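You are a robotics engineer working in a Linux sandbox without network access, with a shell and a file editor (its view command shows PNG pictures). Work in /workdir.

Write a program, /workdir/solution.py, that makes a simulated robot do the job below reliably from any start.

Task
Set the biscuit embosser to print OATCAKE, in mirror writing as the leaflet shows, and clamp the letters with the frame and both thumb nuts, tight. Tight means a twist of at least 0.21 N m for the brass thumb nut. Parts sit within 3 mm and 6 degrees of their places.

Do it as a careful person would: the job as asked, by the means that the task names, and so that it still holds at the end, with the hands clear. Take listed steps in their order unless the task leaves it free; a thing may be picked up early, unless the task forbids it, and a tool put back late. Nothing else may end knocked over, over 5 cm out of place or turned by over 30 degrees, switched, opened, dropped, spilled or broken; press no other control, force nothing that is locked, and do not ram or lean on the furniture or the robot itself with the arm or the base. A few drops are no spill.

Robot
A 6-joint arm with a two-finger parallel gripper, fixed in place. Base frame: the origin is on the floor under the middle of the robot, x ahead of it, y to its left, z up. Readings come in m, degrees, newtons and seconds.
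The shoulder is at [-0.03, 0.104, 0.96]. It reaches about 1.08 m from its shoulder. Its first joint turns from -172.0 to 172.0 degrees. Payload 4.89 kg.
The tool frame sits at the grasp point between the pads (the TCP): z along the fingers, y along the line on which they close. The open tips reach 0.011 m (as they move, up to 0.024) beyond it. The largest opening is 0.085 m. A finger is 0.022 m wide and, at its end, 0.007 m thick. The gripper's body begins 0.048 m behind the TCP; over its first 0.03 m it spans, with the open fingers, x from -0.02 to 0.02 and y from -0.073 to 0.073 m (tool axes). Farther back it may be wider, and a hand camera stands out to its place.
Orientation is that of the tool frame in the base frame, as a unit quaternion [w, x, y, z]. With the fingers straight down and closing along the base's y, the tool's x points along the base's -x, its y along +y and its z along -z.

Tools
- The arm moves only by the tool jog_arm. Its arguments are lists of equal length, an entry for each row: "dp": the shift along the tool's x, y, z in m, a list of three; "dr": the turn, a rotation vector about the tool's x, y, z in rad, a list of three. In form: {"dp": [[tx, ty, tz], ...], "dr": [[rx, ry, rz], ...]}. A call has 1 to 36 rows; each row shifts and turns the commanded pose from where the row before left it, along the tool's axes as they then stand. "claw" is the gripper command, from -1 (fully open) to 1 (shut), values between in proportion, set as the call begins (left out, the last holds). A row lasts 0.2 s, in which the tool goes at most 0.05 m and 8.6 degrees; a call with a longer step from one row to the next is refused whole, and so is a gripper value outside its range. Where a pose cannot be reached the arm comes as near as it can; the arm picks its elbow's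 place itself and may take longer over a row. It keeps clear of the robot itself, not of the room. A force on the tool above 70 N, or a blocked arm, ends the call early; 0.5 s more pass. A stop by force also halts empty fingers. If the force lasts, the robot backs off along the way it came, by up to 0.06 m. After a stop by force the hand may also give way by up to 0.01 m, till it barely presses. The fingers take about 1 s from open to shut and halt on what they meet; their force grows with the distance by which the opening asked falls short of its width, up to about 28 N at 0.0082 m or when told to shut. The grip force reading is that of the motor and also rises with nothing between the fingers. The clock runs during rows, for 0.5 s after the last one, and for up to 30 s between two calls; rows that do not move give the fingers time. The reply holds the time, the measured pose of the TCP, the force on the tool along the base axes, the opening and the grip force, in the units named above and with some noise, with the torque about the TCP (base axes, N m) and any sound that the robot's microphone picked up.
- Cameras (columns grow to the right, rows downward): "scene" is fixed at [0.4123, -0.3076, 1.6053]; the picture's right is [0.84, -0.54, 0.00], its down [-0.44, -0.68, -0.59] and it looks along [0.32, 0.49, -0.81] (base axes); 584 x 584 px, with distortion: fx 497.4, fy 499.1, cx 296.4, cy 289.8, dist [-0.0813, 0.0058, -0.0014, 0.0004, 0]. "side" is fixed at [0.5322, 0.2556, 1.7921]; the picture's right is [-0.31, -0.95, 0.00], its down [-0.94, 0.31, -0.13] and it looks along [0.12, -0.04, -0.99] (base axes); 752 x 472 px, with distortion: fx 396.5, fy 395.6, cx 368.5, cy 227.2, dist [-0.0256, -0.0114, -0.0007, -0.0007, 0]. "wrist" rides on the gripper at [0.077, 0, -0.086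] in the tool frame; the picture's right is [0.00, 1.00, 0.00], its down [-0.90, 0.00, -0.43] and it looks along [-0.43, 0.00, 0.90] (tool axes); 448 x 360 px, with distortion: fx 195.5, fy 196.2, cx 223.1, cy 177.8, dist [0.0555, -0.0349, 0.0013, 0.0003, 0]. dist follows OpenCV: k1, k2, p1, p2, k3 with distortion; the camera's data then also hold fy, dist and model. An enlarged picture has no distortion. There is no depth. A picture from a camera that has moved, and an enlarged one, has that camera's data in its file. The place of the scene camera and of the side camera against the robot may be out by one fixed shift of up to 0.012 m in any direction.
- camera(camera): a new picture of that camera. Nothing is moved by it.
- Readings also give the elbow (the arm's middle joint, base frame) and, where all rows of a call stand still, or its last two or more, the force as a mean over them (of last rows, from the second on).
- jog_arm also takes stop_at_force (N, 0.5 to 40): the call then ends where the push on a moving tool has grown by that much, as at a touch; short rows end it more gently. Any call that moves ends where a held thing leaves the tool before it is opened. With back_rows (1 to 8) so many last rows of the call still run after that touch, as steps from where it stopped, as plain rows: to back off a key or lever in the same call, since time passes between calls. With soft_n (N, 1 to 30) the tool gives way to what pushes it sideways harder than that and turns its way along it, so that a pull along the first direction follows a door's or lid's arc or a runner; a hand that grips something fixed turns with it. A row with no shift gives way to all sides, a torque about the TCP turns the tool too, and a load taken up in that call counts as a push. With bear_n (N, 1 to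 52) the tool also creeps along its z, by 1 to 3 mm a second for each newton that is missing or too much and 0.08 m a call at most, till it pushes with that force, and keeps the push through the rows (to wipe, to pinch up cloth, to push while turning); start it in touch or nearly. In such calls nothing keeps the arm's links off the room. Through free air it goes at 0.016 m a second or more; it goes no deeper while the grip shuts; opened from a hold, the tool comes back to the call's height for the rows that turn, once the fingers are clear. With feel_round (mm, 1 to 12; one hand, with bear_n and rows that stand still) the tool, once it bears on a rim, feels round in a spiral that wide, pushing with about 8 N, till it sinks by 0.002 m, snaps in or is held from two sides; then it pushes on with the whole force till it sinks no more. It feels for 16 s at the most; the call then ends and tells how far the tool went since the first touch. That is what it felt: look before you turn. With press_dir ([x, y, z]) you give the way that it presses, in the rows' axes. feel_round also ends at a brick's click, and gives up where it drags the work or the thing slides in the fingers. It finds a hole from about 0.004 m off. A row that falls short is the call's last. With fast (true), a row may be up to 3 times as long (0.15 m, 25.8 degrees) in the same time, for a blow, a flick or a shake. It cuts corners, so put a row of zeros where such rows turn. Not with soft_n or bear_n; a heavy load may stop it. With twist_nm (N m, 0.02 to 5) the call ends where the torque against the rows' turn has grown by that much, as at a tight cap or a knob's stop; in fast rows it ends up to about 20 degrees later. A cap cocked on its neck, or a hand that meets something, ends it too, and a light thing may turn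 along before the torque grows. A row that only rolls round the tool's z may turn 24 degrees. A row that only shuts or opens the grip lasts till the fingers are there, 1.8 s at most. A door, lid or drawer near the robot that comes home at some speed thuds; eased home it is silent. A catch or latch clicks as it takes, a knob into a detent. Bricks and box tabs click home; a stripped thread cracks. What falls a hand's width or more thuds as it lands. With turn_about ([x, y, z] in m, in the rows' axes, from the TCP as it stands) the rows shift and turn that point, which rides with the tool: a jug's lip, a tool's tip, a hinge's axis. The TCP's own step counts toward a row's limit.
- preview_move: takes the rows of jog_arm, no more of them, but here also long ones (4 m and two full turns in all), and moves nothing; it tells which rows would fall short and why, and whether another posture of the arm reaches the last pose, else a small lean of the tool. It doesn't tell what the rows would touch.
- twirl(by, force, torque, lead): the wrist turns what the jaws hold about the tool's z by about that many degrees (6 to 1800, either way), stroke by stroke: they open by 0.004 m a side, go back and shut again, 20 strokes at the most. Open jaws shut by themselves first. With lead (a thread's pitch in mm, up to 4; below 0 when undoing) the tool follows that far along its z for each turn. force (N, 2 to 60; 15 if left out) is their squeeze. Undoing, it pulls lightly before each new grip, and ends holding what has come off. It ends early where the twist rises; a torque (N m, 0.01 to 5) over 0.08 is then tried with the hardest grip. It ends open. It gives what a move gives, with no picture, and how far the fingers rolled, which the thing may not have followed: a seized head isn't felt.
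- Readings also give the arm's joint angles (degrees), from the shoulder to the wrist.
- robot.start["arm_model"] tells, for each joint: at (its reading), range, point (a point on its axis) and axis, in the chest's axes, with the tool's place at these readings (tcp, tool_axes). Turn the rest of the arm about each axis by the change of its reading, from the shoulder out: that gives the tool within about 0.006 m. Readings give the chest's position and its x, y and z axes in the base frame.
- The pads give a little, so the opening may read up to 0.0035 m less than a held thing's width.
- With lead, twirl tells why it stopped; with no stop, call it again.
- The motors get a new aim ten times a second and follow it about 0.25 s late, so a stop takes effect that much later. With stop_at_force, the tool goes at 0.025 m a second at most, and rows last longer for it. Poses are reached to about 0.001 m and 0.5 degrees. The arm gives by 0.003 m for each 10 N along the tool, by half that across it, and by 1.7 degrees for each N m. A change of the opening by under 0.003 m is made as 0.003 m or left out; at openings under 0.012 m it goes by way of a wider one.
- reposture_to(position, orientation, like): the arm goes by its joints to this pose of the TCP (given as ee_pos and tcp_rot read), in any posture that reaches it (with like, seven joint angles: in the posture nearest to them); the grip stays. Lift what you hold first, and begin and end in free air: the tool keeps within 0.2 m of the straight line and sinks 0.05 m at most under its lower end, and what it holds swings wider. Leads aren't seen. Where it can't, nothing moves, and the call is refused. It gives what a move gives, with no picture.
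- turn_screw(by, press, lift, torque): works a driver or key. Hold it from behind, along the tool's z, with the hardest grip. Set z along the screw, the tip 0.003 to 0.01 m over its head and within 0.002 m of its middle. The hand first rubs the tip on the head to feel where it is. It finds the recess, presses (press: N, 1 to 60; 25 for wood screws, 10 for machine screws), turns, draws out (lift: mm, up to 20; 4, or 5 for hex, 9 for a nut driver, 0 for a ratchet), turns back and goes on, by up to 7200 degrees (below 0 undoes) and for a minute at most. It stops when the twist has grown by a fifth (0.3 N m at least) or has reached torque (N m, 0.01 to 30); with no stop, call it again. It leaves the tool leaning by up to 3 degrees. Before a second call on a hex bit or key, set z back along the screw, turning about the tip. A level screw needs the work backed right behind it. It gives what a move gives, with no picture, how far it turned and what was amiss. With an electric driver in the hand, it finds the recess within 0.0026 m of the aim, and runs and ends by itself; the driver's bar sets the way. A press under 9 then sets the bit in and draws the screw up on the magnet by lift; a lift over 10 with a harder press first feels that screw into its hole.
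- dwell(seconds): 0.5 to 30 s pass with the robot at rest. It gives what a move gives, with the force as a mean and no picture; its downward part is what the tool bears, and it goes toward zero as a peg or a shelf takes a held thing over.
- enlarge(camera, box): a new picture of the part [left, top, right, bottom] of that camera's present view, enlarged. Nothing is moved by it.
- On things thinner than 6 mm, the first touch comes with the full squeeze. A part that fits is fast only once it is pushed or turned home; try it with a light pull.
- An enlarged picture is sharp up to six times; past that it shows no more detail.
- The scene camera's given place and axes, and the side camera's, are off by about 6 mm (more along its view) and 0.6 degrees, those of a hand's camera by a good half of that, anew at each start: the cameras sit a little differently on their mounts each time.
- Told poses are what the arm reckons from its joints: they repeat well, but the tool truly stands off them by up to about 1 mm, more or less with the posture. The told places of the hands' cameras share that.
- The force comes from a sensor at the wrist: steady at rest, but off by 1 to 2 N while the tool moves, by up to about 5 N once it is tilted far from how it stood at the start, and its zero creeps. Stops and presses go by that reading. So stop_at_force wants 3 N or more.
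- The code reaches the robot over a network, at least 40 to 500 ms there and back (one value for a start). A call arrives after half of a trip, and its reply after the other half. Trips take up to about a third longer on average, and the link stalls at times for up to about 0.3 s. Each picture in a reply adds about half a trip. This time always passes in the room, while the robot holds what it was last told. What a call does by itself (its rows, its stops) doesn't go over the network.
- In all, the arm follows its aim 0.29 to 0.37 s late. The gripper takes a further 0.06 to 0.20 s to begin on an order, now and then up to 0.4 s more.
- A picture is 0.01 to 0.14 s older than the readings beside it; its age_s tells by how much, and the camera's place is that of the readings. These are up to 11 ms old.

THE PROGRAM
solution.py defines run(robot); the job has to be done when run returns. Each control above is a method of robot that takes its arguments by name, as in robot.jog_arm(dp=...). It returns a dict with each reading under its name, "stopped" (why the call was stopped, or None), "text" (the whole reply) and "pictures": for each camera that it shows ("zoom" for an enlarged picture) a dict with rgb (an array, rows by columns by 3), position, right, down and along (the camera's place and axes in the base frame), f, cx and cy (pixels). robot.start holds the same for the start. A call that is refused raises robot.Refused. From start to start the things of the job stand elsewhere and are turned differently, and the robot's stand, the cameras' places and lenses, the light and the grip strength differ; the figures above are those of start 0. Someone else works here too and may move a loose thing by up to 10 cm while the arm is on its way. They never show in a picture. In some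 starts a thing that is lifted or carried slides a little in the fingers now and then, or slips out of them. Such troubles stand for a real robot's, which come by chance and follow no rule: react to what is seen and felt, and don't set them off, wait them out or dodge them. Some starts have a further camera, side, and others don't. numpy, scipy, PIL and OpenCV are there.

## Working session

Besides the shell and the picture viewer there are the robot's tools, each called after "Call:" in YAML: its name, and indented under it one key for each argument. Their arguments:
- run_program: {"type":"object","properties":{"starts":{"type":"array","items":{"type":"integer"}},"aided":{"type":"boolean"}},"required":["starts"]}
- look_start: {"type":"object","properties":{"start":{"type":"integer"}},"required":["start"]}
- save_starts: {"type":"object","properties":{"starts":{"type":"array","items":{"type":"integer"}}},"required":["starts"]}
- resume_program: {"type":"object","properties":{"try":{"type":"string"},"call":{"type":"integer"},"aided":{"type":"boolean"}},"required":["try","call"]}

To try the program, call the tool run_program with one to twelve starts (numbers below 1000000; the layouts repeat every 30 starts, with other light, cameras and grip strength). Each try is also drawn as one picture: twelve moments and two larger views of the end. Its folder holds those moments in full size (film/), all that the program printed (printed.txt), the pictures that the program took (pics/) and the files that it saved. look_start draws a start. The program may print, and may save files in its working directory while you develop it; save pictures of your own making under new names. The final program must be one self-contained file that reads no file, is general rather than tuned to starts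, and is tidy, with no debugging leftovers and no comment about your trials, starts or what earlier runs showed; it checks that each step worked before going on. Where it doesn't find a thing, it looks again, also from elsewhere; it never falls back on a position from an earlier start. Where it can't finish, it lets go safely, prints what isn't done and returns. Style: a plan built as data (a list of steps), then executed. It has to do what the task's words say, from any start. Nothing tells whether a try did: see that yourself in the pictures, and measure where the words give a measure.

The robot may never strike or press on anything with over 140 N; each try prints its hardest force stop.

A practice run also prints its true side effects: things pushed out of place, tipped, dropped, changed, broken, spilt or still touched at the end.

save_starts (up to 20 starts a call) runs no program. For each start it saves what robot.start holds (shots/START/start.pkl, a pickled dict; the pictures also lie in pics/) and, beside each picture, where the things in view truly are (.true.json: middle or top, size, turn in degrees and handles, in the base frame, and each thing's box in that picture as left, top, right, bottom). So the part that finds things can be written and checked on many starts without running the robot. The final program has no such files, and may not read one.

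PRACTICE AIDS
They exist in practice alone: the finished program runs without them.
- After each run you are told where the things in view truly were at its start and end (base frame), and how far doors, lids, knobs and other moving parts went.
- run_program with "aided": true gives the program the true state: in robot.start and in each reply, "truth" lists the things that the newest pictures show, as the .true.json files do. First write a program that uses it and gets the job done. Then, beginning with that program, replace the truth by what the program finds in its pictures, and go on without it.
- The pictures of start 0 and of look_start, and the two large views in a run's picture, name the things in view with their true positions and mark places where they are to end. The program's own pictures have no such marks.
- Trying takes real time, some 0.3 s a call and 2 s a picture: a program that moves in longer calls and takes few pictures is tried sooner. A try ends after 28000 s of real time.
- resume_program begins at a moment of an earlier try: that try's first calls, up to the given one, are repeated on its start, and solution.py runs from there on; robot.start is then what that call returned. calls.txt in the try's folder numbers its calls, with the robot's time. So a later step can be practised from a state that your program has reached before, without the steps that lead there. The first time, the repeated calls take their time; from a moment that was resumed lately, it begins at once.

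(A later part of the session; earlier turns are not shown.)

```bash
cd /workdir; cat src/p6_eyes.py
```

```text
# ---------------------------------------------------------------- getting about and looking

# Where the camera looks for the board, in the base frame: the point, the slant and the distance.
LOOKOUTS = [((0.80, 0.15, 0.75), 24, 0.62), ((0.75, -0.2, 0.75), 20, 0.7), ((0.65, 0.45, 0.75), 20, 0.7),
            ((0.55, 0.1, 0.75), 8, 0.75)]
# Views of one spot: the bearing from straight out and the slant in degrees, and the distance.
ROUND = [(-135, 42, 0.2), (-45, 42, 0.2), (45, 42, 0.2), (135, 42, 0.2)]
CALIBRATION = [(0, 5, 0.28), (-100, 28, 0.17), (0, 52, 0.18), (0, -8, 0.17), (100, 28, 0.17)]


class Scout:
    """Moves the arm about above the bench and keeps the bench up to date."""

    def __init__(self, robot):
        self.arm = Arm(robot)
        self.linkage = self.arm.linkage
        self.bench = None
        self.held, self.hold = None, None    # the thing in the fingers and its pose in the tool frame

    def load(self, tool):
        """The bodies that move with the tool."""
        hand = [(hand_shape(round(self.arm.opening / MM)), tool)]
        return hand + ([(self.held.shape, tool @ self.hold)] if self.held else [])

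    def lifted(self, tool):
        if self.bench is None:
            return tool
        return shift(Z * max(0, self.bench.level + CRUISE - lowest(self.load(tool)))) @ tool

    def passable(self, tool):
        if self.bench is None:
            return self.linkage.reaches(tool)
        return self.bench.hand_room(tool, self.arm.opening, self.held) > 4 * MM

    def route(self, goal):
        """Poses that lead up, across and down to the goal; they bow towards the robot where they must."""
        start = self.arm.aim
        turned = np.abs(np.subtract(self.linkage.split(start)[1], self.linkage.split(goal)[1]))
        count = int(max(gap(start, goal)[0] / 0.038, max(gap(start, goal)[1], turned) / (7.4 * DEG))) + 1
        inward = -self.linkage.outward((start[:3, 3] + goal[:3, 3]) / 2)
        for bow in (0, 0.03, 0.07, 0.15):
            way = [self.lifted(shift(bow * np.sin(np.pi * share) * (inward + 0.4 * Z))
                               @ self.linkage.swing(start, goal, share)) for share in np.linspace(0, 1, count + 1)]
            if all(self.passable(pose) for pose in way[1:-1]):
                return [pose for pose, before in zip(way + [goal], [start] + way) if sum(gap(pose, before)) > 1e-4]
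        raise Trouble("there is no free way for the arm")

    def travel(self, goal, opening=None):
        grip = {} if opening is None else {"claw": claw_for(opening)}
        stopped = self.arm.move(*self.route(goal), stride=0.048, rest=True, **grip)
        if stopped:
            raise Trouble(f"the arm was stopped on its way ({stopped})")
        if self.held:
            self.held.pose = self.arm.pose @ self.hold

    def view_of(self, point, half, bearing, slant, distance, yaw=None):
        """Pictures a square round the point from about that bearing and slant, or from nearer the robot."""
        outward = self.linkage.outward(point)
        bearing = np.arctan2(outward[1], outward[0]) + bearing * DEG
        ray = heading(bearing) * np.sin(slant * DEG) - Z * np.cos(slant * DEG)
        for lean, back in product((0, 0.15, 0.3, 0.5, 0.8, 1.2), (0, 0.03, 0.06)):
            tool = self.arm.viewpoint(point, unit(ray + lean * outward), distance + back,
                                      bearing if yaw is None else yaw)
            if self.linkage.reaches(tool, 0.02) and self.passable(tool) and np.allclose(self.lifted(tool), tool):
                self.travel(tool, None if self.held else WIDEST)
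                return self.arm.look(square(point, half))
        return None

    def views_of(self, point, half, stations):
        """Pictures of the point from the stations, in the order that turns the hand least."""
        if self.linkage.solve(self.arm.aim)[1] < 0:
            stations = sorted(stations, key=lambda station: -station[0])
        views = [self.view_of(point, half, *station) for station in stations]
        return [view for view in views if view]




# ---------------------------------------------------------------- taking stock

TILES = [(x, -0.19) for x in (0.375, 0.125, -0.125, -0.375)] + [(x, 0.05) for x in (-0.375, -0.125, 0.125, 0.375)]
SWEEPS = [(0, 5), (70, 28), (-70, 28)]    # the bearing and slant of each look over the tiles


class Surveyor(Scout):
    """Finds the things of the job."""

    def survey(self):
        """Looks the whole bench over, and from other sides while something is missing."""
        if self.bench is None:
            self.first_look()
        for bearing, slant in SWEEPS:
            board = self.bench.board.pose
            views = [self.view_of(apply(board, (x, y, 0.01)), 0.14, bearing, slant, 0.37, yaw_of(board) + np.pi / 2)
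                     for x, y in TILES]
            self.take_stock([view for view in views if view])
            if not self.bench.missing():
                return
        raise Trouble("not found: " + ", ".join(self.bench.missing()))

    def first_look(self):
        """Finds the board, and calibrates the camera's mount on one end of the frame."""
        lens = self.arm.lens
        for point, slant, distance in LOOKOUTS:
            view = self.view_of(np.array(point), 0.5, 0, slant, distance, 0)
            if view is None:
                continue
            lens.balance(view)
            board = find_board(view)
            guess = None if board is None else find_frame([view], board)
            if guess is None:
                continue
            self.bench = Bench(board, self.linkage)
            views = self.views_of(apply(guess, (0.095, 0, 0.006)), 0.05, CALIBRATION)
            for play in (LEVEL, FREE) if len(views) > 3 else ():
                frame, score = fit(SHAPES["frame"], guess, views, (), play, (12, 7, 4, 2, 1, 0.6), calibrate=True)
                if score > 0.8:
                    board[2, 3] = frame[2, 3] - REST_HEIGHT * MM
                    return
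                lens.mount = np.eye(4)
            self.bench = None
        raise Trouble("not found: the board with the frame on it")

    def take_stock(self, views):
        bench = self.bench
        board = fit(SHAPES["board"], bench.board.pose, views, play=LEVEL, reaches=(20, 10, 5, 2))[0]
        if abs(board[2, 3] - bench.level) < 7 * MM:
            board[2, 3] = bench.level
        bench.board.pose = board
        bench.things = [thing for thing in bench.things if thing.kind == "bed" or thing.seat is not None]
        frame = self.locate_frame(views)
        if frame and not bench.one("frame"):
            bench.things.append(frame)
        self.locate_bed(views, frame)
        self.locate_parts(RED, views)
        self.locate_parts(BRASS, views)
        if any(kind in GLYPHS for kind in bench.missing()):
            self.locate_parts(WHITE, views)
        if bench.bed:
            for thing in bench.loose_parts():
                bench.adopt(thing)

    def locate_frame(self, views):
        bench = self.bench
        guess = find_frame(views, bench.board.pose)
        if guess is None:
            return None
        tries = [fit(SHAPES["frame"], shift(Z * by * MM) @ guess, views, bench.bodies(bench.one("frame"), bench.bed),
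                     play, (8, 4, 2, 1)) for play, by in product((LEVEL, FREE), (0, 12))]
        pose, score = max(tries, key=lambda result: result[1] + 0.05 * (tilt_of(result[0]) < 0.1 * DEG))
        return Thing("frame", pose) if score > 0.4 else None

    def locate_bed(self, views, frame):
        """The bed is where the board is hidden, or where it was, or under the frame."""
        bench = self.bench
        guesses = [find_bed(views, bench.board.pose)]
        if bench.bed:
            guesses += [bench.bed.pose, frame and frame.pose]
        known = yaw_of(bench.bed.pose if bench.bed else bench.board.pose)
        guesses = [level_pose((*guess[:2, 3], bench.level), known + (yaw_of(guess) - known + np.pi / 2) % np.pi - np.pi / 2)
                   for guess in guesses if guess is not None]
        if not guesses:
            return
        if not bench.bed:
            bench.things.append(Thing("bed", guesses[0]))
        else:
            shape, others = bench.assembly()
            near = [view for view in views if any(view.shows(guess[:3, 3]) for guess in guesses)] or views
            bench.put_bed(max((fit(shape, guess, near, others, SLIDING, (6, 3, 1.5)) for guess in guesses),
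                              key=lambda result: result[1])[0])
        close = self.bed_views()
        pose, score = self.measure_bed(close + views * (not bench.fitted()))
        if score < 0.45 and not bench.fitted():
            bench.things.remove(bench.bed)
            return
        if not bench.fitted():
            pose = fit(bench.bed.shape, pose, close + views, bench.bodies(bench.bed), LEVEL, (1.5, 0.8, 0.5))[0]
            bench.board.pose[2, 3] = pose[2, 3]
        bench.put_bed(pose)
        if not bench.fitted(["frame"]):
            bench.things = [thing for thing in bench.things if thing.seat is None or self.in_place(thing, close)]

    def measure_bed(self, views):
        """The bed's pose and score: by its own edges while a pocket is open, and then by all that it carries."""
        bench, reaches = self.bench, (2.5, 1.2, 0.6)
        if len(bench.fitted(GLYPHS)) < len(WORD):
            return fit_thing("bed", bench.bed.pose, views, bench.bodies(bench.bed), SLIDING, reaches)
        shape, others = bench.assembly()
        return fit(shape, bench.bed.pose, views, others, SLIDING, reaches)

    def bed_views(self):
        views = [self.view_of(apply(self.bench.bed.pose, (x, 0, 0.025)), 0.075, bearing, 25, 0.2)
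                 for x, bearing in ((-0.06, 60), (0.06, -60))]
        return [view for view in views if view]

    def in_place(self, thing, views):
        """Whether the views show a fitted thing where it belongs."""
        pose, score = fit_thing(thing.kind, thing.pose, views, self.bench.bodies(thing), SLIDING, (2.5, 1.2, 0.6))
        distance, angle = gap(pose, thing.pose)
        return score > 0.45 and distance < 2.5 * MM and (angle < 4 * DEG or thing.kind == "nut")

    def unexplained(self, view, colour, things):
        """Where the view shows the colour, but none of the things.  WHITE is whatever hides the board."""
        if colour != WHITE:
            clouds = [thing.corners[(thing.shape.corner_colours == colour) | (thing.kind == "lump")] for thing in things]
            return view.mask(colour) & ~view.covered(clouds, 3 * MM)
        pixels = np.moveaxis(np.mgrid[:view.size[1], :view.size[0]][::-1], 0, -1)
        mask = (self.bench.inset(view.on_level(pixels, self.bench.level)) > 6 * MM) & ~view.mask(BLUE)
        mask &= ~view.covered([thing.corners for thing in things], 4 * MM)
        return cv2.morphologyEx(mask.astype(np.uint8), cv2.MORPH_OPEN, np.ones((11, 11), np.uint8)) > 0

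    def locate_parts(self, colour, views):
        """Explains the patches of a colour, the largest first."""
        bench, dismissed, tried = self.bench, [], []
        height = bench.level + (0.022 if colour == RED else 0.008)
        for _ in range(2 * len(PARTS)):
            sightings = [(view, pixels, view.on_level(pixels.mean(0), height)) for view in views
                         for pixels in patches(self.unexplained(view, colour, bench.things + dismissed), 25, 2)]
            sightings = [sighting for sighting in sightings if bench.in_work_area(sighting[2])
                         and all(np.linalg.norm(sighting[2] - point) > 5 * MM for point in tried)]
            if not sightings:
                return
            view, pixels, point = max(sightings, key=lambda s: len(s[1]) * (0.1 + s[0].inside(s[1], 3).all()))
            tried.append(point)
            thing, score = identify(colour, [(view, pixels)], [other for other in views if other.shows(point)],
                                    bench.bodies(), bench.ground_at(point))
            if score < 0.68 or colour == WHITE or not self.stands_free(thing):
                thing = self.inspect(colour, point)
            if thing:
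                bench.things.append(thing)
            else:
                dismissed.append(Thing("lump", shift((*point[:2], bench.ground_at(point)))))

    def stands_free(self, thing):
        """Whether an upright thing is clear of the board's edge and of all that it might lean on."""
        insets = self.bench.inset(thing.corners)
        raised = shift(Z * 3 * MM) @ thing.pose
        return (insets.min() > 0 or insets.max() < -3 * MM) and self.bench.room((thing.shape, raised), thing) > 2 * MM

    def inspect(self, colour, point):
        """Identifies the thing near the point, in whatever pose, from all round."""
        bench, sightings = self.bench, []
        views = self.views_of(point, 0.04, ROUND)
        for view in views:
            sightings += [(view, pixels) for pixels in patches(self.unexplained(view, colour, bench.things), 60, 6)
                          if np.linalg.norm(pixels.mean(0) - view.project(point)) * view.pixel_size(point) < 0.032][:1]
        if len(sightings) < 2:
            return None
        thing, score = identify(colour, sightings, views, bench.bodies())
        if score < 0.55:
            return None
        ground = bench.ground_at(thing.middle)
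        if tilt_of(thing.pose) < 3 * DEG and abs(thing.pose[2, 3] - ground) < 2.5 * MM:
            upright = level_pose((*thing.pose[:2, 3], ground), yaw_of(thing.pose))
            thing.pose = fit_thing(thing.kind, upright, views, bench.bodies(), SLIDING)[0]
        return thing
```

```bash
cd /workdir; cat src/p7_hands.py
```

```text
# ---------------------------------------------------------------- grips

LEANS = [sign * lean for lean in (10, 20, 30, 38, 45, 52) for sign in (-1, 1)]
APPROACH = 0.035    # the last stretch to a grip runs along the tool's axis


@dataclass(eq=False)
class Grip:
    tool: np.ndarray    # the tool's pose in the thing's frame
    width: float
    cost: float         # 0 for a grip that the part can be fitted from


def grip_family(closings, width, depth, leans=(0,), offsets=(0,), base=STILL, cost=0.0):
    """Grips that lean about the closing line, with the fingers' lowest corner at a depth (degrees and mm)."""
    grips = []
    for closing, lean, offset in product(closings, leans, offsets):
        tips = np.array([offset * np.sign(lean), 0, depth + 11 * abs(np.sin(lean * DEG))]) * MM
        tool = (base @ turn(Z * closing * DEG) @ shift(tips) @ turn(Y * lean * DEG) @ FINGERS_DOWN
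                @ shift(-Z * tip_reach(width * MM)))
        grips.append(Grip(tool, width * MM, cost + abs(lean) / 20))
    return grips


@lru_cache(maxsize=None)
def grips_for(kind):
    ends, sides, all_round = (0, 180), (90, 270), range(0, 360, 15)
    if kind == "frame":
        return grip_family(ends, 52, -0.8)
    if kind == "nut":
        upside_down = shift(Z * NUT_HEIGHT * MM) @ turn(X * np.pi)
        return (grip_family(all_round, 29, 4) + grip_family(all_round, 29, 3, LEANS, (0, -4))
                + grip_family(all_round, 29, 3, LEANS, (0, -4), upside_down, 1))
    upside_down = shift(Z * BLOCK_HEIGHT * MM) @ turn(X * np.pi)
    return (grip_family(ends, 26, 13) + grip_family(ends, 26, 12.5, LEANS, (0, 2.5))
            + grip_family(sides, 22, 9, [0] + LEANS, cost=0.5)
            + grip_family(ends, 36, 16, LEANS, (0, 2.5), upside_down, 1))


def landings(thing):
    """The orientations in which a thing may be set down, the best first; from a small tilt it rocks upright."""
    upright = [STILL] + [turn(heading(side * DEG) * 15 * DEG) for side in range(0, 360, 90)]
    on_side = [turn(heading(side * DEG) * np.pi / 2)
               for side in (range(0, 360, 15) if thing.kind == "nut" else (90, 270))]
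    return on_side if tilt_of(thing.pose) > 125 * DEG else upright


def is_upright(thing):
    return tilt_of(thing.pose) < 0.1 * DEG


# ---------------------------------------------------------------- picking up and setting down

NUDGED = (2 * MM,) * 3 + (3 * DEG,) * 2 + (10 * DEG,)
# How a held thing may sit between the pads: as gripped, sunk, or slid any way.
# For each: the play of the fit, its first shifts along x and z (mm), and the score by which it must win.
HOLDS = [((MM, MM, 0.1 * MM, 0.1 * DEG, 0.1 * DEG), [(0, 0)], 0.0),
         ((0.15 * MM, 0.5 * MM, 10 * MM, 0.1 * DEG, 0.1 * DEG), [(0, -3), (0, -7)], 0.05),
         ((8 * MM, MM, 8 * MM, 0.1 * DEG, 15 * DEG), list(product((-5, 0, 5), (0, -5))), 0.12)]


class Handler(Surveyor):
    """Picks things up and sets them down."""

    def __init__(self, robot):
        super().__init__(robot)
        self.grip, self.taken_from = None, None
        self.used = Counter()    # how often each thing's grips were tried, so that retries differ

    def above(self, tool, opening):
        """The tool pose from which the open hand comes down to a grip."""
        back = tool @ shift(-Z * APPROACH)
        return shift(Z * max(0, self.bench.level + CRUISE - lowest([(hand_shape(round(opening / MM)), back)]))) @ back

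    def room_to_grip(self, thing, tool, width, opening):
        """The least room that the hand has on its way into a grip and out of it."""
        room = self.bench.hand_room(tool, width, thing)
        for pose in (tool, tool @ shift(-Z * APPROACH / 2), self.above(tool, opening), shift(Z * 0.075) @ tool):
            if room > 0:
                room = min(room, self.bench.hand_room(pose, opening, *([] if pose is tool else [thing])))
        return room

    def ways_to_grip(self, thing, grips):
        """The (grip, opening) pairs that the hand has room for, the best first."""
        ways = []
        for grip, spare in product(grips, (0.016, 0.009)):
            tool = thing.pose @ grip.tool
            lean = np.pi - tilt_of(tool)
            if lean < 56 * DEG:
                room = self.room_to_grip(thing, tool, grip.width, grip.width + spare)
                merit = (min(room, 4 * MM) / MM - grip.cost - lean / (40 * DEG) + 50 * spare
                         - 0.2 * abs(self.linkage.solve(tool)[1]) - 1.5 * self.used[thing.kind, grip])
                ways += [(merit, grip, grip.width + spare)] if room > 0.6 * MM else []
        return [way[1:] for way in sorted(ways, key=lambda way: -way[0])]

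    def views_along(self, thing):
        """Pictures of a thing from where the hand is: one of each end of a long thing, and one of the whole."""
        if thing.kind not in ("bed", "frame"):
            return [self.arm.look(square(thing.middle, 0.032))]
        ends = [apply(thing.pose, (x * MM, 0, thing.shape.middle[2])) for x in (-STUD_X, STUD_X)]
        return [self.arm.look(square(end, 0.04)) for end in ends] + [self.arm.look(thing.corners)]

    def confirm(self, thing):
        """Measures a thing again, as it may have been moved."""
        play = NUDGED if not is_upright(thing) else LEVEL if thing.kind == "frame" else SLIDING
        pose, score = fit_thing(thing.kind, thing.pose, self.views_along(thing), self.bench.bodies(thing), play)
        if score < 0.55:
            raise Trouble(f"the {thing.kind} is not where it was")
        thing.pose = with_x(pose, thing.pose) if thing.kind == "nut" else pose

    def close_on(self, thing, grip, opening, squeeze=0.0):
        """Comes down from above a thing and closes on it."""
        tool = thing.pose @ grip.tool
        self.arm.move(tool @ shift(-Z * APPROACH), rest=True)
        if self.arm.move(tool, stride=0.005, stop_at_force=6) and gap(self.arm.pose, tool)[0] > 3 * MM:
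            self.arm.move(tool @ shift(-Z * APPROACH))
            raise Trouble(f"the fingers met something at the {thing.kind}")
        self.arm.set_opening(squeeze)
        if abs(self.arm.opening - grip.width) > 3.6 * MM:
            self.arm.set_opening(opening)
            self.arm.move(tool @ shift(-Z * APPROACH))
            raise Trouble(f"the fingers did not close on the {thing.kind} as they should")

    def pick(self, thing, grip, opening):
        self.travel(self.above(thing.pose @ grip.tool, opening), opening)
        self.confirm(thing)
        self.used[thing.kind, grip] += 1
        self.close_on(thing, grip, opening)
        miss = (inverse(thing.pose @ grip.tool) @ self.arm.pose)[:3, 3] * (1, 0, 1)
        self.held, self.hold, self.grip, self.taken_from = thing, inverse(grip.tool @ shift(miss)), grip, thing.pose
        if self.arm.move(shift(Z * 0.012) @ self.arm.aim, stride=0.004, stop_at_force=8) and self.still_holds():
            self.release()
            raise Trouble(f"the {thing.kind} is caught on something")
        self.arm.move(self.lifted(self.arm.aim), stride=0.02)
        self.check_grip()
        self.used[thing.kind, grip] -= 1

    def still_holds(self):
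        return self.held is not None and abs(self.arm.opening - self.grip.width) < 4 * MM

    def check_grip(self):
        if not self.still_holds():
            raise Trouble(f"the {self.held.kind} has slipped from the fingers")

    def measure_hold(self, views):
        """Finds how the held thing sits between the pads, in which it may have slid."""
        thing, believed = self.held, self.arm.pose @ self.hold
        is_nut, results = thing.kind == "nut", []
        guess = with_x(believed, self.arm.pose) if is_nut else believed
        for play, shifts, handicap in HOLDS:
            for x, z in shifts:
                pose, score = fit_thing(thing.kind, guess @ shift(np.array([x, 0, z]) * MM), views, (),
                                        (*play, 0.5 if is_nut else 0.4 * DEG), (3 if handicap else 1.8, 1.2, 0.6))
                results.append((score - handicap, pose))
            if max(score for score, _ in results) > 0.8:
                break
        score, pose = max(results, key=lambda result: result[0])
        if score < 0.4:
            raise Trouble(f"the {thing.kind} cannot be made out in the fingers")
        thing.pose = with_x(pose, believed) if is_nut else pose
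        self.hold = inverse(self.arm.pose) @ thing.pose

    def release(self):
        """Opens a little, draws back and rises."""
        opening = self.grip.width + 0.009
        self.arm.set_opening(opening)
        self.held = None
        self.arm.move(self.arm.aim @ shift(-Z * APPROACH), self.above(self.arm.aim, opening), stride=0.02, rest=True)

    def places_for(self, thing, hold, kept_clear=()):
        """Yields poses on free spots in which the hand can set the thing down from this hold."""
        now = thing.pose @ inverse(hold)
        for landing in landings(thing):
            if np.pi - tilt_of(landing @ inverse(hold)) > 56 * DEG:
                continue
            turns = sorted((turn(Z * yaw * DEG) @ landing for yaw in range(0, 360, 30)),
                           key=lambda pose: gap(pose @ inverse(hold), now)[1])
            for spot, pose in product(self.bench.free_spots(thing, kept_clear)[:60:4], turns):
                pose = shift(spot - Z * lowest([(thing.shape, pose)])) @ pose
                if self.room_to_grip(thing, pose @ inverse(hold), 0.029, 0.045) > 1.5 * MM:
                    yield pose

    def set_down(self, pose):
        """Lowers the held thing till it touches, and lets go; tells whether that was at the pose."""
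        thing, tool = self.held, pose @ inverse(self.hold)
        self.travel(self.lifted(tool))
        self.check_grip()
        if not self.arm.move(shift(Z * 0.008) @ tool, stride=0.005, stop_at_force=5):
            self.arm.move(shift(-Z * 0.006) @ tool, stride=0.0015, stop_at_force=4)
        self.check_grip()
        if self.arm.pose[2, 3] > tool[2, 3] + 0.012:
            self.arm.move(self.lifted(self.arm.aim))
            return False
        self.release()
        thing.pose = pose
        if tilt_of(pose) < 20 * DEG and thing.kind != "frame":
            thing.pose = level_pose((*pose[:2, 3], self.bench.level), yaw_of(pose))
        return True

    def restage(self, thing, kept_clear=()):
        """Sets a part down upright on a free spot; one that is upside down is laid on its side."""
        grips = [grip for grip in grips_for(thing.kind)
                 if any(np.pi - tilt_of(landing @ grip.tool) < 56 * DEG for landing in landings(thing))]
        for grip, opening in self.ways_to_grip(thing, grips)[:40]:
            pose = next(self.places_for(thing, inverse(grip.tool), kept_clear), None)
            if pose is not None:
                self.pick(thing, grip, opening)
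                if not self.set_down(pose):
                    raise Trouble(f"the spot for the {thing.kind} was not free")
                self.find_again(thing)
                return
        raise Trouble(f"there is no way to take hold of the {thing.kind}")

    def find_again(self, thing):
        """Measures a part that has just been set down, as it may have rocked or rolled."""
        self.bench.things.remove(thing)
        colour, point = BRASS if thing.kind == "nut" else RED, thing.middle
        view = self.view_of(point, 0.04, 0, 8, 0.2) if is_upright(thing) else None
        pose, score = fit_thing(thing.kind, thing.pose, [view], self.bench.bodies(), SLIDING,
                                (7, 3, 1.5, 0.6)) if view else (None, 0)
        found = Thing(thing.kind, pose) if score > 0.68 else self.inspect(colour, point)
        if found is None:
            raise Trouble(f"the {thing.kind} is not where it was set down")
        self.bench.things.append(found)

    def let_go(self):
        """Frees the hand after a trouble: what it holds is set down, not dropped."""
        if self.still_holds():
            thing = self.held
            try:
                self.arm.move(self.lifted(self.arm.aim), stride=0.01)
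                thing.pose = self.arm.pose @ self.hold
                places = [] if thing.kind == "frame" else list(islice(self.places_for(thing, self.hold), 0, 40, 13))
                if any(self.set_down(pose) for pose in places + [self.taken_from]):
                    return
            except Trouble:
                pass
            if self.still_holds():
                self.arm.move(shift(-Z * (CRUISE + 0.03)) @ self.arm.aim, stride=0.004, stop_at_force=4)
                self.release()
        self.held = None
        if self.arm.opening > 0.015 and self.arm.grip_force > 10:
            self.arm.set_opening(min(self.arm.opening + 0.008, WIDEST))
        self.arm.move(self.lifted(self.arm.aim), stride=0.02)
```

```bash
cd /workdir; cat src/p8_job.py src/p9_plan.py; cat dev/log.py
```

```text
# ---------------------------------------------------------------- the job

THREAD_PITCH = 1.3 * MM
THREAD_LENGTH = 7.2 * MM    # a nut slides down its stud to this far above its seat
NEARLY_DOWN = 2.0 * MM
SECTOR = 54 * DEG           # the letters leave the fingers this much room to turn a nut
NUT_OPENING, NUT_SQUEEZE = 0.036, 0.024
SNUG, HARD_TO_TURN, TIGHT = 0.15, 0.28, 0.36    # N m; the task asks for 0.21
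PITCHING = (0.5 * MM, 2 * MM, 0.01, 1e-6, 0.2, 0.02)    # the play of a frame that may hang on a stud
ON_STUD = (MM, MM, 0.01, 1e-6, 1e-6, 0.5)


class Job(Handler):
    """The steps of the plan.  Each does nothing if its work is already done."""

    # ---- the bed

    def reach_to_spare(self, bed):
        return min(self.linkage.solve(bed @ nut_seat(side) @ shift(Z * 0.08) @ FINGERS_DOWN)[2] for side in (-1, 1))

    def ready_bed(self):
        """Slides the bed a little nearer if the hand could not stand upright over its studs."""
        bench, bed = self.bench, self.bench.bed
        if self.reach_to_spare(bed.pose) > 0.010:
            return
        goal = self.nearer_place(bed)
        way = [(bed.shape, between(bed.pose, goal, share)) for share in (0, 0.33, 0.67, 1)]
        grips = [Grip(turn(X * lean * DEG) @ shift(X * x) @ grip.tool, grip.width, abs(lean) / 3 + abs(x) * 10)
                 for grip, lean, x in product(grip_family((0, 180), 60, 6), (0, -4, 4, -8, 8), (0, -0.04, 0.04))]
        self.clear([(shape, shift(Z * 2 * MM) @ pose) for shape, pose in way[1:]], way)
        for grip, opening in self.ways_to_grip(bed, grips):
            if bench.hand_room(goal @ grip.tool, opening, bed) > 0:
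                self.travel(self.above(bed.pose @ grip.tool, opening), opening)
                self.track_bed(self.views_along(bed))
                self.close_on(bed, grip, opening, grip.width - 0.006)
                self.arm.move(goal @ grip.tool, stride=0.003, stop_at_force=30)
                bench.put_bed(level_pose((*(self.arm.pose @ inverse(grip.tool))[:2, 3], bench.level), yaw_of(goal)))
                self.grip = grip
                self.release()
                self.track_bed(self.bed_views())
                break
        if self.reach_to_spare(bed.pose) < 0.007:
            raise Trouble("the bed is out of reach")

    def nearer_place(self, bed):
        """The least slide and turn that bring the bed within reach and push nothing that must stay."""
        bench, inward = self.bench, -self.linkage.outward(bed.middle)
        raised, movable = shift(Z * 0.006), bench.loose_parts() + bench.fitted() + [bed]
        movable.remove(bench.one("frame"))
        moves = sorted(product(np.arange(0, 0.046, 0.003), np.arange(-24, 25, 4) * DEG),
                       key=lambda move: move[0] + 0.06 * abs(move[1]))
        for wanted, (slide, angle) in product((0.018, 0.011), moves):
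            goal = shift(slide * inward) @ bed.pose @ turn(Z * angle)
            if self.reach_to_spare(goal) > wanted and bench.room((bed.shape, raised @ goal), *movable) > 4 * MM:
                return goal
        raise Trouble("there is no room to bring the bed nearer")

    def track_bed(self, views):
        pose, score = self.measure_bed(views)
        if score < 0.5:
            raise Trouble("the bed is not where it was")
        self.bench.put_bed(pose)

    def clear(self, bodies, kept_clear=()):
        """Moves loose parts out of the way of the bodies."""
        for thing in self.bench.loose_parts():
            if thing.kind != "frame" and any(separation(body, thing.body) < 1.5 * MM for body in bodies):
                self.restage(thing, kept_clear)

    # ---- fitting the parts

    def take(self, kind, seat):
        """Picks a part of this kind up in a grip that it can be fitted from, by way of other grips if need be."""
        bench = self.bench
        for _ in range(4):
            parts = [thing for thing in bench.loose_parts() if thing.kind == kind]
            if not parts and bench.one("blank"):
                self.restage(bench.one("blank"))
                continue
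            for thing in sorted(parts, key=lambda thing: gap(thing.pose, bench.bed.pose @ seat)[0]):
                ways = self.ways_to_grip(thing, [grip for grip in grips_for(kind) if grip.cost == 0])
                if ways:
                    self.pick(thing, *ways[0])
                    return
            if not parts or kind == "frame":
                break
            self.restage(parts[0])
        raise Trouble(f"the {kind} could not be taken")

    def held_seat(self, seat):
        """The seat, turned as the held part's symmetry allows so that the fingers close across the bed."""
        seats = [seat @ spin for spin in spins_of(self.held.kind)]
        seats = [pose for pose in seats if abs((pose @ inverse(self.hold))[1, 1]) > np.cos(7.6 * DEG)] or seats
        return min(seats, key=lambda pose: gap(self.bench.bed.pose @ pose @ inverse(self.hold), self.arm.aim)[1])

    def sight(self, seat):
        """Hovers by the seat, measures the bed and the held part, and gives the tool pose that fits it."""
        bench, thing = self.bench, self.held
        aside = {"frame": 0.05, "nut": 0.015}.get(thing.kind, 0) * -self.linkage.outward(bench.bed.middle)
        self.travel(shift(aside + Z * 0.018 * (thing.kind == "nut"))
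                    @ self.lifted(bench.bed.pose @ seat @ inverse(self.hold)))
        self.check_grip()
        close = self.views_along(thing)
        self.measure_hold(close)
        goal = bench.bed.pose @ seat
        if thing.kind == "frame":
            self.track_bed(self.views_along(bench.bed))
        else:
            close = [self.arm.look(square(goal[:3, 3] + Z * 0.01, 0.045))]
            self.track_bed(close + [self.arm.look(bench.bed.corners)])
        goal = bench.bed.pose @ seat
        if thing.kind == "nut":
            stud, score = fit(SHAPES["stud"], shift((*goal[:2, 3], bench.level + STUD_TOP * MM)), close,
                              [thing.body], (MM, MM, 1e-7, 1e-6, 1e-6, 1e-6), (1.5, 0.8, 0.5))
            goal[:2, 3] = stud[:2, 3] if score > 0.4 else goal[:2, 3]
        tool = goal @ inverse(self.hold)
        overhang = abs((inverse(self.grip.tool) - self.hold)[0, 3])
        if np.pi - tilt_of(tool) > 12 * DEG or (thing.kind in GLYPHS and overhang > 4 * MM):
            raise Trouble(f"the {thing.kind} has slid too far in the fingers")
        return tool

    def lower(self, tool, entry, slack, feel):
        """Lowers the held part, and may feel for its way where it catches; tells whether it is home."""
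        arm = self.arm
        arm.move(self.lifted(tool), rest=True)
        if not arm.move(shift(Z * (entry + 0.005)) @ tool, stride=0.005, stop_at_force=6):
            arm.settle(shift(Z * (entry + 0.004)) @ tool)
            arm.move(shift(-Z * 0.003) @ tool, stride=0.002, stop_at_force=6)
        for push in [dict(bear_n=8)] + [dict(bear_n=5, feel_round=4), dict(bear_n=8)] * 2 * feel:
            self.check_grip()
            height = arm.pose[2, 3] - tool[2, 3]
            if height < slack or height > entry + 0.004:
                break
            arm.rows([STILL] * 4, **push)
        return arm.pose[2, 3] - tool[2, 3] < slack

    def fit_part(self, kind, seat, entry, slack=2.5 * MM):
        """Brings a part to its seat, which it begins to enter at this height above it."""
        bench = self.bench
        if bench.at_seat(kind, seat):
            return
        goal = bench.bed.pose @ seat
        grip = grips_for(kind)[0]
        self.clear([(SHAPES[kind], shift(Z * by) @ goal) for by in (0, 0.02)]
                   + [(hand_shape(round(grip.width / MM) + 4), goal @ grip.tool)])
        self.take(kind, seat)
        thing, seat = self.held, self.held_seat(seat)
        for feel in (False, True, True, True):
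            if self.lower(self.sight(seat), entry, slack, feel):
                thing.seat, thing.pose = seat, bench.bed.pose @ seat
                self.release()
                return thing
            self.arm.move(self.lifted(self.arm.aim), stride=0.01)
        raise Trouble(f"the {kind} would not go in")

    def set_block(self, place):
        block = self.fit_part(WORD[place], pocket_seat(place), (POCKET_RIM - POCKET_FLOOR) * MM)
        if block:
            views = self.views_along(block)
            self.track_bed(views + [self.arm.look(self.bench.bed.corners)])
            self.check_seat(block, views)

    def check_letters(self):
        if self.bench.fitted(["frame"]):
            return
        views = self.bed_views()
        self.track_bed(views)
        for block in self.bench.fitted(GLYPHS):
            self.check_seat(block, views)

    def check_seat(self, thing, views):
        if not self.in_place(thing, views):
            thing.seat = None
            raise Trouble(f"the {thing.kind} does not sit in its pocket")

    def lay_frame(self):
        frame = self.fit_part("frame", FRAME_SEAT, (STUD_TOP - POCKET_FLOOR - FOOT_HEIGHT) * MM)
        if frame:
            pose, score = fit(frame.shape, frame.pose, self.views_along(frame), self.bench.bodies(frame), PITCHING)
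            if score < 0.6 or np.abs(apply(pose - frame.pose, frame.shape.corners)).max() > 4 * MM:
                frame.seat = None
                raise Trouble("the frame does not lie on the blocks' feet")

    # ---- the nuts

    def put_nut(self, side):
        seat = shift(Z * THREAD_LENGTH) @ nut_seat(side)
        self.fit_part("nut", seat, STUD_TOP * MM - seat[2, 3], 4 * MM)

    def stroke_start(self, nut):
        """The tool pose, closing nearly across the bed, from which a nut is turned."""
        tips = self.bench.bed.pose @ shift((*nut.seat[:2, 3], 0.037 + tip_reach(0.029)))
        tools = [tips @ turn(Z * (flip + SECTOR / 2)) @ FINGERS_DOWN for flip in (0, np.pi)]
        return min(tools, key=lambda tool: gap(tool, self.arm.aim)[1] + 9 * (not all(
            self.linkage.reaches(tool @ turn(Z * by)) for by in (0, SECTOR))))

    def measure_nut(self, nut):
        """Looks at a nut on its stud from above; gives its height over its seat."""
        bench = self.bench
        self.travel(self.above(self.stroke_start(nut), NUT_OPENING), NUT_OPENING)
        views = [self.arm.look(square(nut.middle, 0.035))]
        self.track_bed(views + [self.arm.look(bench.bed.corners)])
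        pose, score = max((fit_thing("nut", shift(Z * by * MM) @ nut.pose, views, bench.bodies(nut),
                                     ON_STUD, (3, 1.5, 0.6)) for by in (-3, 0, 3)), key=lambda result: result[1])
        if score < 0.55:
            nut.seat = None
            raise Trouble("a nut is not on its stud")
        nut.seat = inverse(bench.bed.pose) @ pose
        nut.pose = pose
        return nut.seat[2, 3] - nut_seat(1)[2, 3]

    def reach_round(self, nut):
        """Lowers the open fingers round a nut that has just been measured."""
        start = self.stroke_start(nut)
        self.arm.move(start @ shift(-Z * 0.02), rest=True)
        if self.arm.move(start, stride=0.004, stop_at_force=6):
            raise Trouble("the fingers met something beside a nut")
        return start

    def swing_back(self, start):
        """Opens and returns to the start of a stroke."""
        self.arm.roll(rotation_vector(inverse(self.arm.aim) @ start)[2], 23 * DEG, claw=claw_for(NUT_OPENING))
        if sum(gap(self.arm.aim, start)) > 1e-4:
            self.arm.move(start)

    def run_down(self, side):
        """Spins a nut down to a little above the frame, which one tight nut alone would lever up."""
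        nut, stopped = self.bench.at_seat("nut", nut_seat(side)), None
        for _ in range(5):
            height = 0 if nut.twist else self.measure_nut(nut)
            if height < NEARLY_DOWN + (1.5 if stopped else 0.5) * MM:
                return
            start = self.reach_round(nut)
            turns = min((height - NEARLY_DOWN) / THREAD_PITCH, 4)
            for count in range(round(turns * 2 * np.pi / SECTOR)):
                press = dict(bear_n=4) if count < 3 and height > THREAD_LENGTH - 2 * MM else dict(twist_nm=0.13)
                stopped = self.arm.roll(SECTOR, 19 * DEG, claw=claw_for(NUT_SQUEEZE), **press)
                self.swing_back(start)
                if stopped and "twist_nm" in press:
                    break
                nut.seat = shift(-Z * THREAD_PITCH * SECTOR / (2 * np.pi)) @ nut.seat
        raise Trouble("a nut does not run down its stud")

    def turn_until(self, nut, twist):
        """Turns a nut until the wrist, at rest, feels this twist (N m) twice running, or long feels no more."""
        arm, felt = self.arm, [0.0]

        def enough():
            return min(felt[-2:]) >= twist or sum(value > HARD_TO_TURN for value in felt) > 12

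        self.measure_nut(nut)
        start = self.reach_round(nut)
        for _ in range(30):
            zero = np.mean([arm.rows([STILL] * 2) or arm.torque[2] for _ in range(2)])
            arm.set_opening(0)
            if nut.twist or felt[-1] > SNUG or arm.roll(SECTOR, 6 * DEG, twist_nm=0.11):
                while rotation_vector(inverse(start) @ arm.aim)[2] < SECTOR and not enough():
                    arm.rows([turn(Z * (2 if max(nut.twist, felt[-1]) >= SNUG else 5) * DEG), STILL, STILL])
                    felt.append(arm.torque[2] - zero)
            self.swing_back(start)
            if enough():
                return start
        raise Trouble("a nut does not come tight")

    def touch_down(self, side):
        """Turns the first nut onto the frame and a little back, so that the frame can be drawn down flat."""
        if any(nut.twist for nut in self.bench.fitted(["nut"])):
            return
        start = self.turn_until(self.bench.at_seat("nut", nut_seat(side)), SNUG)
        for _ in range(2):
            self.swing_back(start @ turn(Z * SECTOR))
            self.arm.roll(-SECTOR, 10 * DEG, claw=1.0)
        self.swing_back(start)

    def tighten(self, side, twist):
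        nut = self.bench.at_seat("nut", nut_seat(side))
        if nut.twist < twist:
            self.turn_until(nut, twist)
            nut.twist = twist

    # ---- the end

    def check_result(self):
        for nut in self.bench.fitted(["nut"]):
            if self.measure_nut(nut) > NEARLY_DOWN + 0.5 * MM:
                nut.twist = 0
                raise Trouble("a nut is not down on the frame")
        views = self.bed_views()
        self.track_bed(views)
        for thing in self.bench.fitted([*WORD, "frame"]):
            if not self.in_place(thing, views):
                raise Trouble(f"the {thing.kind} is not seen in its place")

    def stand_clear(self):
        point = self.arm.aim[:3, 3]
        self.travel(shift(0.12 * (Z - self.linkage.outward(point))) @ self.lifted(self.arm.aim))


# ---------------------------------------------------------------- the plan

TRIES, ALL_TRIES = 5, 16


@dataclass(frozen=True)
class Step:
    title: str
    action: str
    arguments: tuple = ()


def make_plan():
    """The leaflet's order: T, A, O, then E, K, A, C, the frame and the two nuts."""
    sides = {1: "right", -1: "left"}
    plan = [Step("bring the bed within reach", "ready_bed")]
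    plan += [Step(f"set letter {place + 1}, {WORD[place]}", "set_block", (place,)) for place in (2, 1, 0, 6, 5, 4, 3)]
    plan += [Step("check the letters", "check_letters"), Step("lay the frame over the letters", "lay_frame")]
    for side, name in sides.items():
        plan += [Step(f"put the {name} nut on its stud", "put_nut", (side,)),
                 Step(f"run the {name} nut down", "run_down", (side,))]
    plan += [Step("bring the left nut onto the frame", "touch_down", (-1,))]
    plan += [Step(f"turn the {sides[side]} nut to {twist} N m", "tighten", (side, twist))
             for side, twist in ((1, SNUG), (-1, SNUG), (1, TIGHT), (-1, TIGHT))]
    return plan + [Step("check the result", "check_result")]


def run(robot):
    job, plan = Job(robot), make_plan()
    failures, done = Counter(), 0
    while done < len(plan) and max(failures.values(), default=0) < TRIES and sum(failures.values()) < ALL_TRIES:
        try:
            job.survey()
            done = 0
            for step in plan:
                getattr(job, step.action)(*step.arguments)
                done += 1
        except (Trouble, robot.Refused) as trouble:
            print(f"Trouble at '{plan[done].title}': {trouble}")
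            failures[done] += 1
            job.let_go()
    try:
        job.stand_clear()
    except (Trouble, robot.Refused) as trouble:
        print(f"The hand could not be drawn back: {trouble}")
    for step in plan[done:]:
        print("Not done:", step.title)


# ======== DEV TAIL
import pickle, time, traceback
import builtins
LOG=[]
def print(*a):
    line=' '.join(str(x) for x in a); LOG.append(line)
    if line.startswith(('Trouble','Not done','Traceback','The hand')): builtins.print(line[-400:] if line.startswith('Traceback') else line[:160])
np.set_printoptions(suppress=True,linewidth=200)
def show(T): return '%s yaw %.1f tilt %.1f'%(np.round(T[:3,3]*1e3,1), yaw_of(T)/DEG, tilt_of(T)/DEG)
def tw(T): return np.round(twist_of(T)*[1e3,1e3,1e3,57.3,57.3,57.3],2)
class Spy:
    def __init__(s, robot): s.r=robot; s.start=robot.start; s.Refused=robot.Refused; s.n=0; s.t=0; s.pic=0
    def __getattr__(s, name):
        f=getattr(s.r,name)
        def call(**kw):
            r=f(**kw); s.n+=1; CALLS.append(dict(name=name,kw=kw,**{k:r.get(k) for k in ('t','ee_pos','tcp_rot','wrist_force','ft_torque','gripper_width','gripper_force','stopped','text','joint angles')})); s.t=r.get('t',s.t); s.pic+=name=='enlarge'
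            if name!='enlarge' and (r.get('stopped') or 'bear_n' in kw):
                print('     #%d'%s.n,{k:(len(v) if k=='dp' else round(v,2)) for k,v in kw.items() if k!='dr'},'p',np.round(np.array(r['ee_pos'])*1e3,1),'F',r['wrist_force'],'T',r['ft_torque'],'w',r['gripper_width'],str(r.get('stopped'))[:70])
            return r
        return call
SPY=None; CALLS=[]; VIEWS=[]; JOB=None
def say(*a): print('#%d t%.0f v%d'%(SPY.n,SPY.t,len(VIEWS)),*a)
_look=Arm.look
def look(self,points=None):
    v=_look(self,points); v.no=len(VIEWS)
    VIEWS.append(dict(jpg=cv2.imencode('.png',np.clip(v.rgb+.5,0,255).astype(np.uint8))[1],told=v.told,f=v.f,centre=v.centre,tool=v.hand[0][1],opening=round(self.opening/MM),call=SPY.n)); return v
Arm.look=look
FITS=[]; HS=[]; DEPTH=[0]
def _wrapfit(f,name):
    def g(*a,**k):
        DEPTH[0]+=1
        try: r=f(*a,**k)
        finally: DEPTH[0]-=1
        if DEPTH[0]==1 and name=='fit_thing' and a[3]==(): HS.append(round(float(r[1]),2))
        if DEPTH[0]==0 and name!='identify':
            kind=a[0] if isinstance(a[0],str) else next((n for n,s in SHAPES.items() if s is a[0]),'assembly')
            print('       fit%d'%len(FITS),kind,'v',[v.no for v in a[2]][:3],tw(inverse(a[1])@r[0]),'%.2f'%r[1])
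            others=a[3] if len(a)>3 else k.get('others',())
            FITS.append(dict(prisms=a[0].prisms if kind=='assembly' else None,kind=kind,guess=a[1],pose=r[0],score=r[1],views=[v.no for v in a[2]],others=[(next(n for n,s in SHAPES.items() if s is o[0]),o[1]) for o in others],rest=a[4:],kw={x:y for x,y in k.items() if x!='others'}))
        elif DEPTH[0]==0: print('       identify',r[0].kind,show(r[0].pose),'%.2f'%r[1],'v',[v.no for v in a[2]])
        return r
    return g
fit=_wrapfit(fit,'fit'); fit_thing=_wrapfit(fit_thing,'fit_thing'); identify=_wrapfit(identify,'identify')
def _wrap(name):
    f=getattr(Job,name)
    def g(self,*a,**k):
        d=[x.kind if isinstance(x,Thing) else 'grip(c%.1f w%.0f)'%(x.cost,x.width/MM) if isinstance(x,Grip) else round(x,3) if isinstance(x,(int,float)) else x for x in a if isinstance(x,(Thing,Grip,int,float,str))]
        if name=='measure_hold':
            DEPTH[0]+=1; h=self.hold
            try: r=f(self,*a,**k)
            finally: DEPTH[0]-=1
            say('  hold change',tw(inverse(h)@self.hold),'total',tw(self.grip.tool@self.hold),'v',a[0][0].no,HS[-9:]); HS.clear(); return r
        say(name,*d); r=f(self,*a,**k)
        if name=='lower': say('  lowered',r,tw(inverse(a[0])@self.arm.pose))
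        if name=='measure_nut': say('  height %.2f'%(r/MM))
        if name=='tighten': say('  twist',self.arm.torque)
        if name=='survey': print('   level %.1f'%(self.bench.level/MM),[(t.kind,np.round(t.middle*1e3).astype(int).tolist(),round(tilt_of(t.pose)/DEG)) for t in self.bench.things])
        return r
    setattr(Job,name,g)
for _n in 'survey inspect pick restage set_down let_go ready_bed set_block lay_frame put_nut run_down touch_down tighten check_result check_letters lower measure_hold measure_nut'.split(): _wrap(_n)
_init=Job.__init__
def init(self,robot):
    global JOB; JOB=self; _init(self,robot)
Job.__init__=init
_run=run
def run(robot):
    global SPY; SPY=Spy(robot)
    try: _run(SPY)
    except Exception: print(traceback.format_exc())
    say('END cpu %.0f'%time.process_time())
    open('log.txt','w').write('\n'.join(LOG)+'\n')
    pickle.dump(dict(calls=CALLS,views=VIEWS,fits=FITS,mount=JOB.arm.lens.mount,gains=JOB.arm.lens.gains,things=[(t.kind,t.pose,t.seat) for t in JOB.bench.things] if JOB.bench else None,board=JOB.bench and JOB.bench.board.pose),open('dev.pkl','wb'))
```

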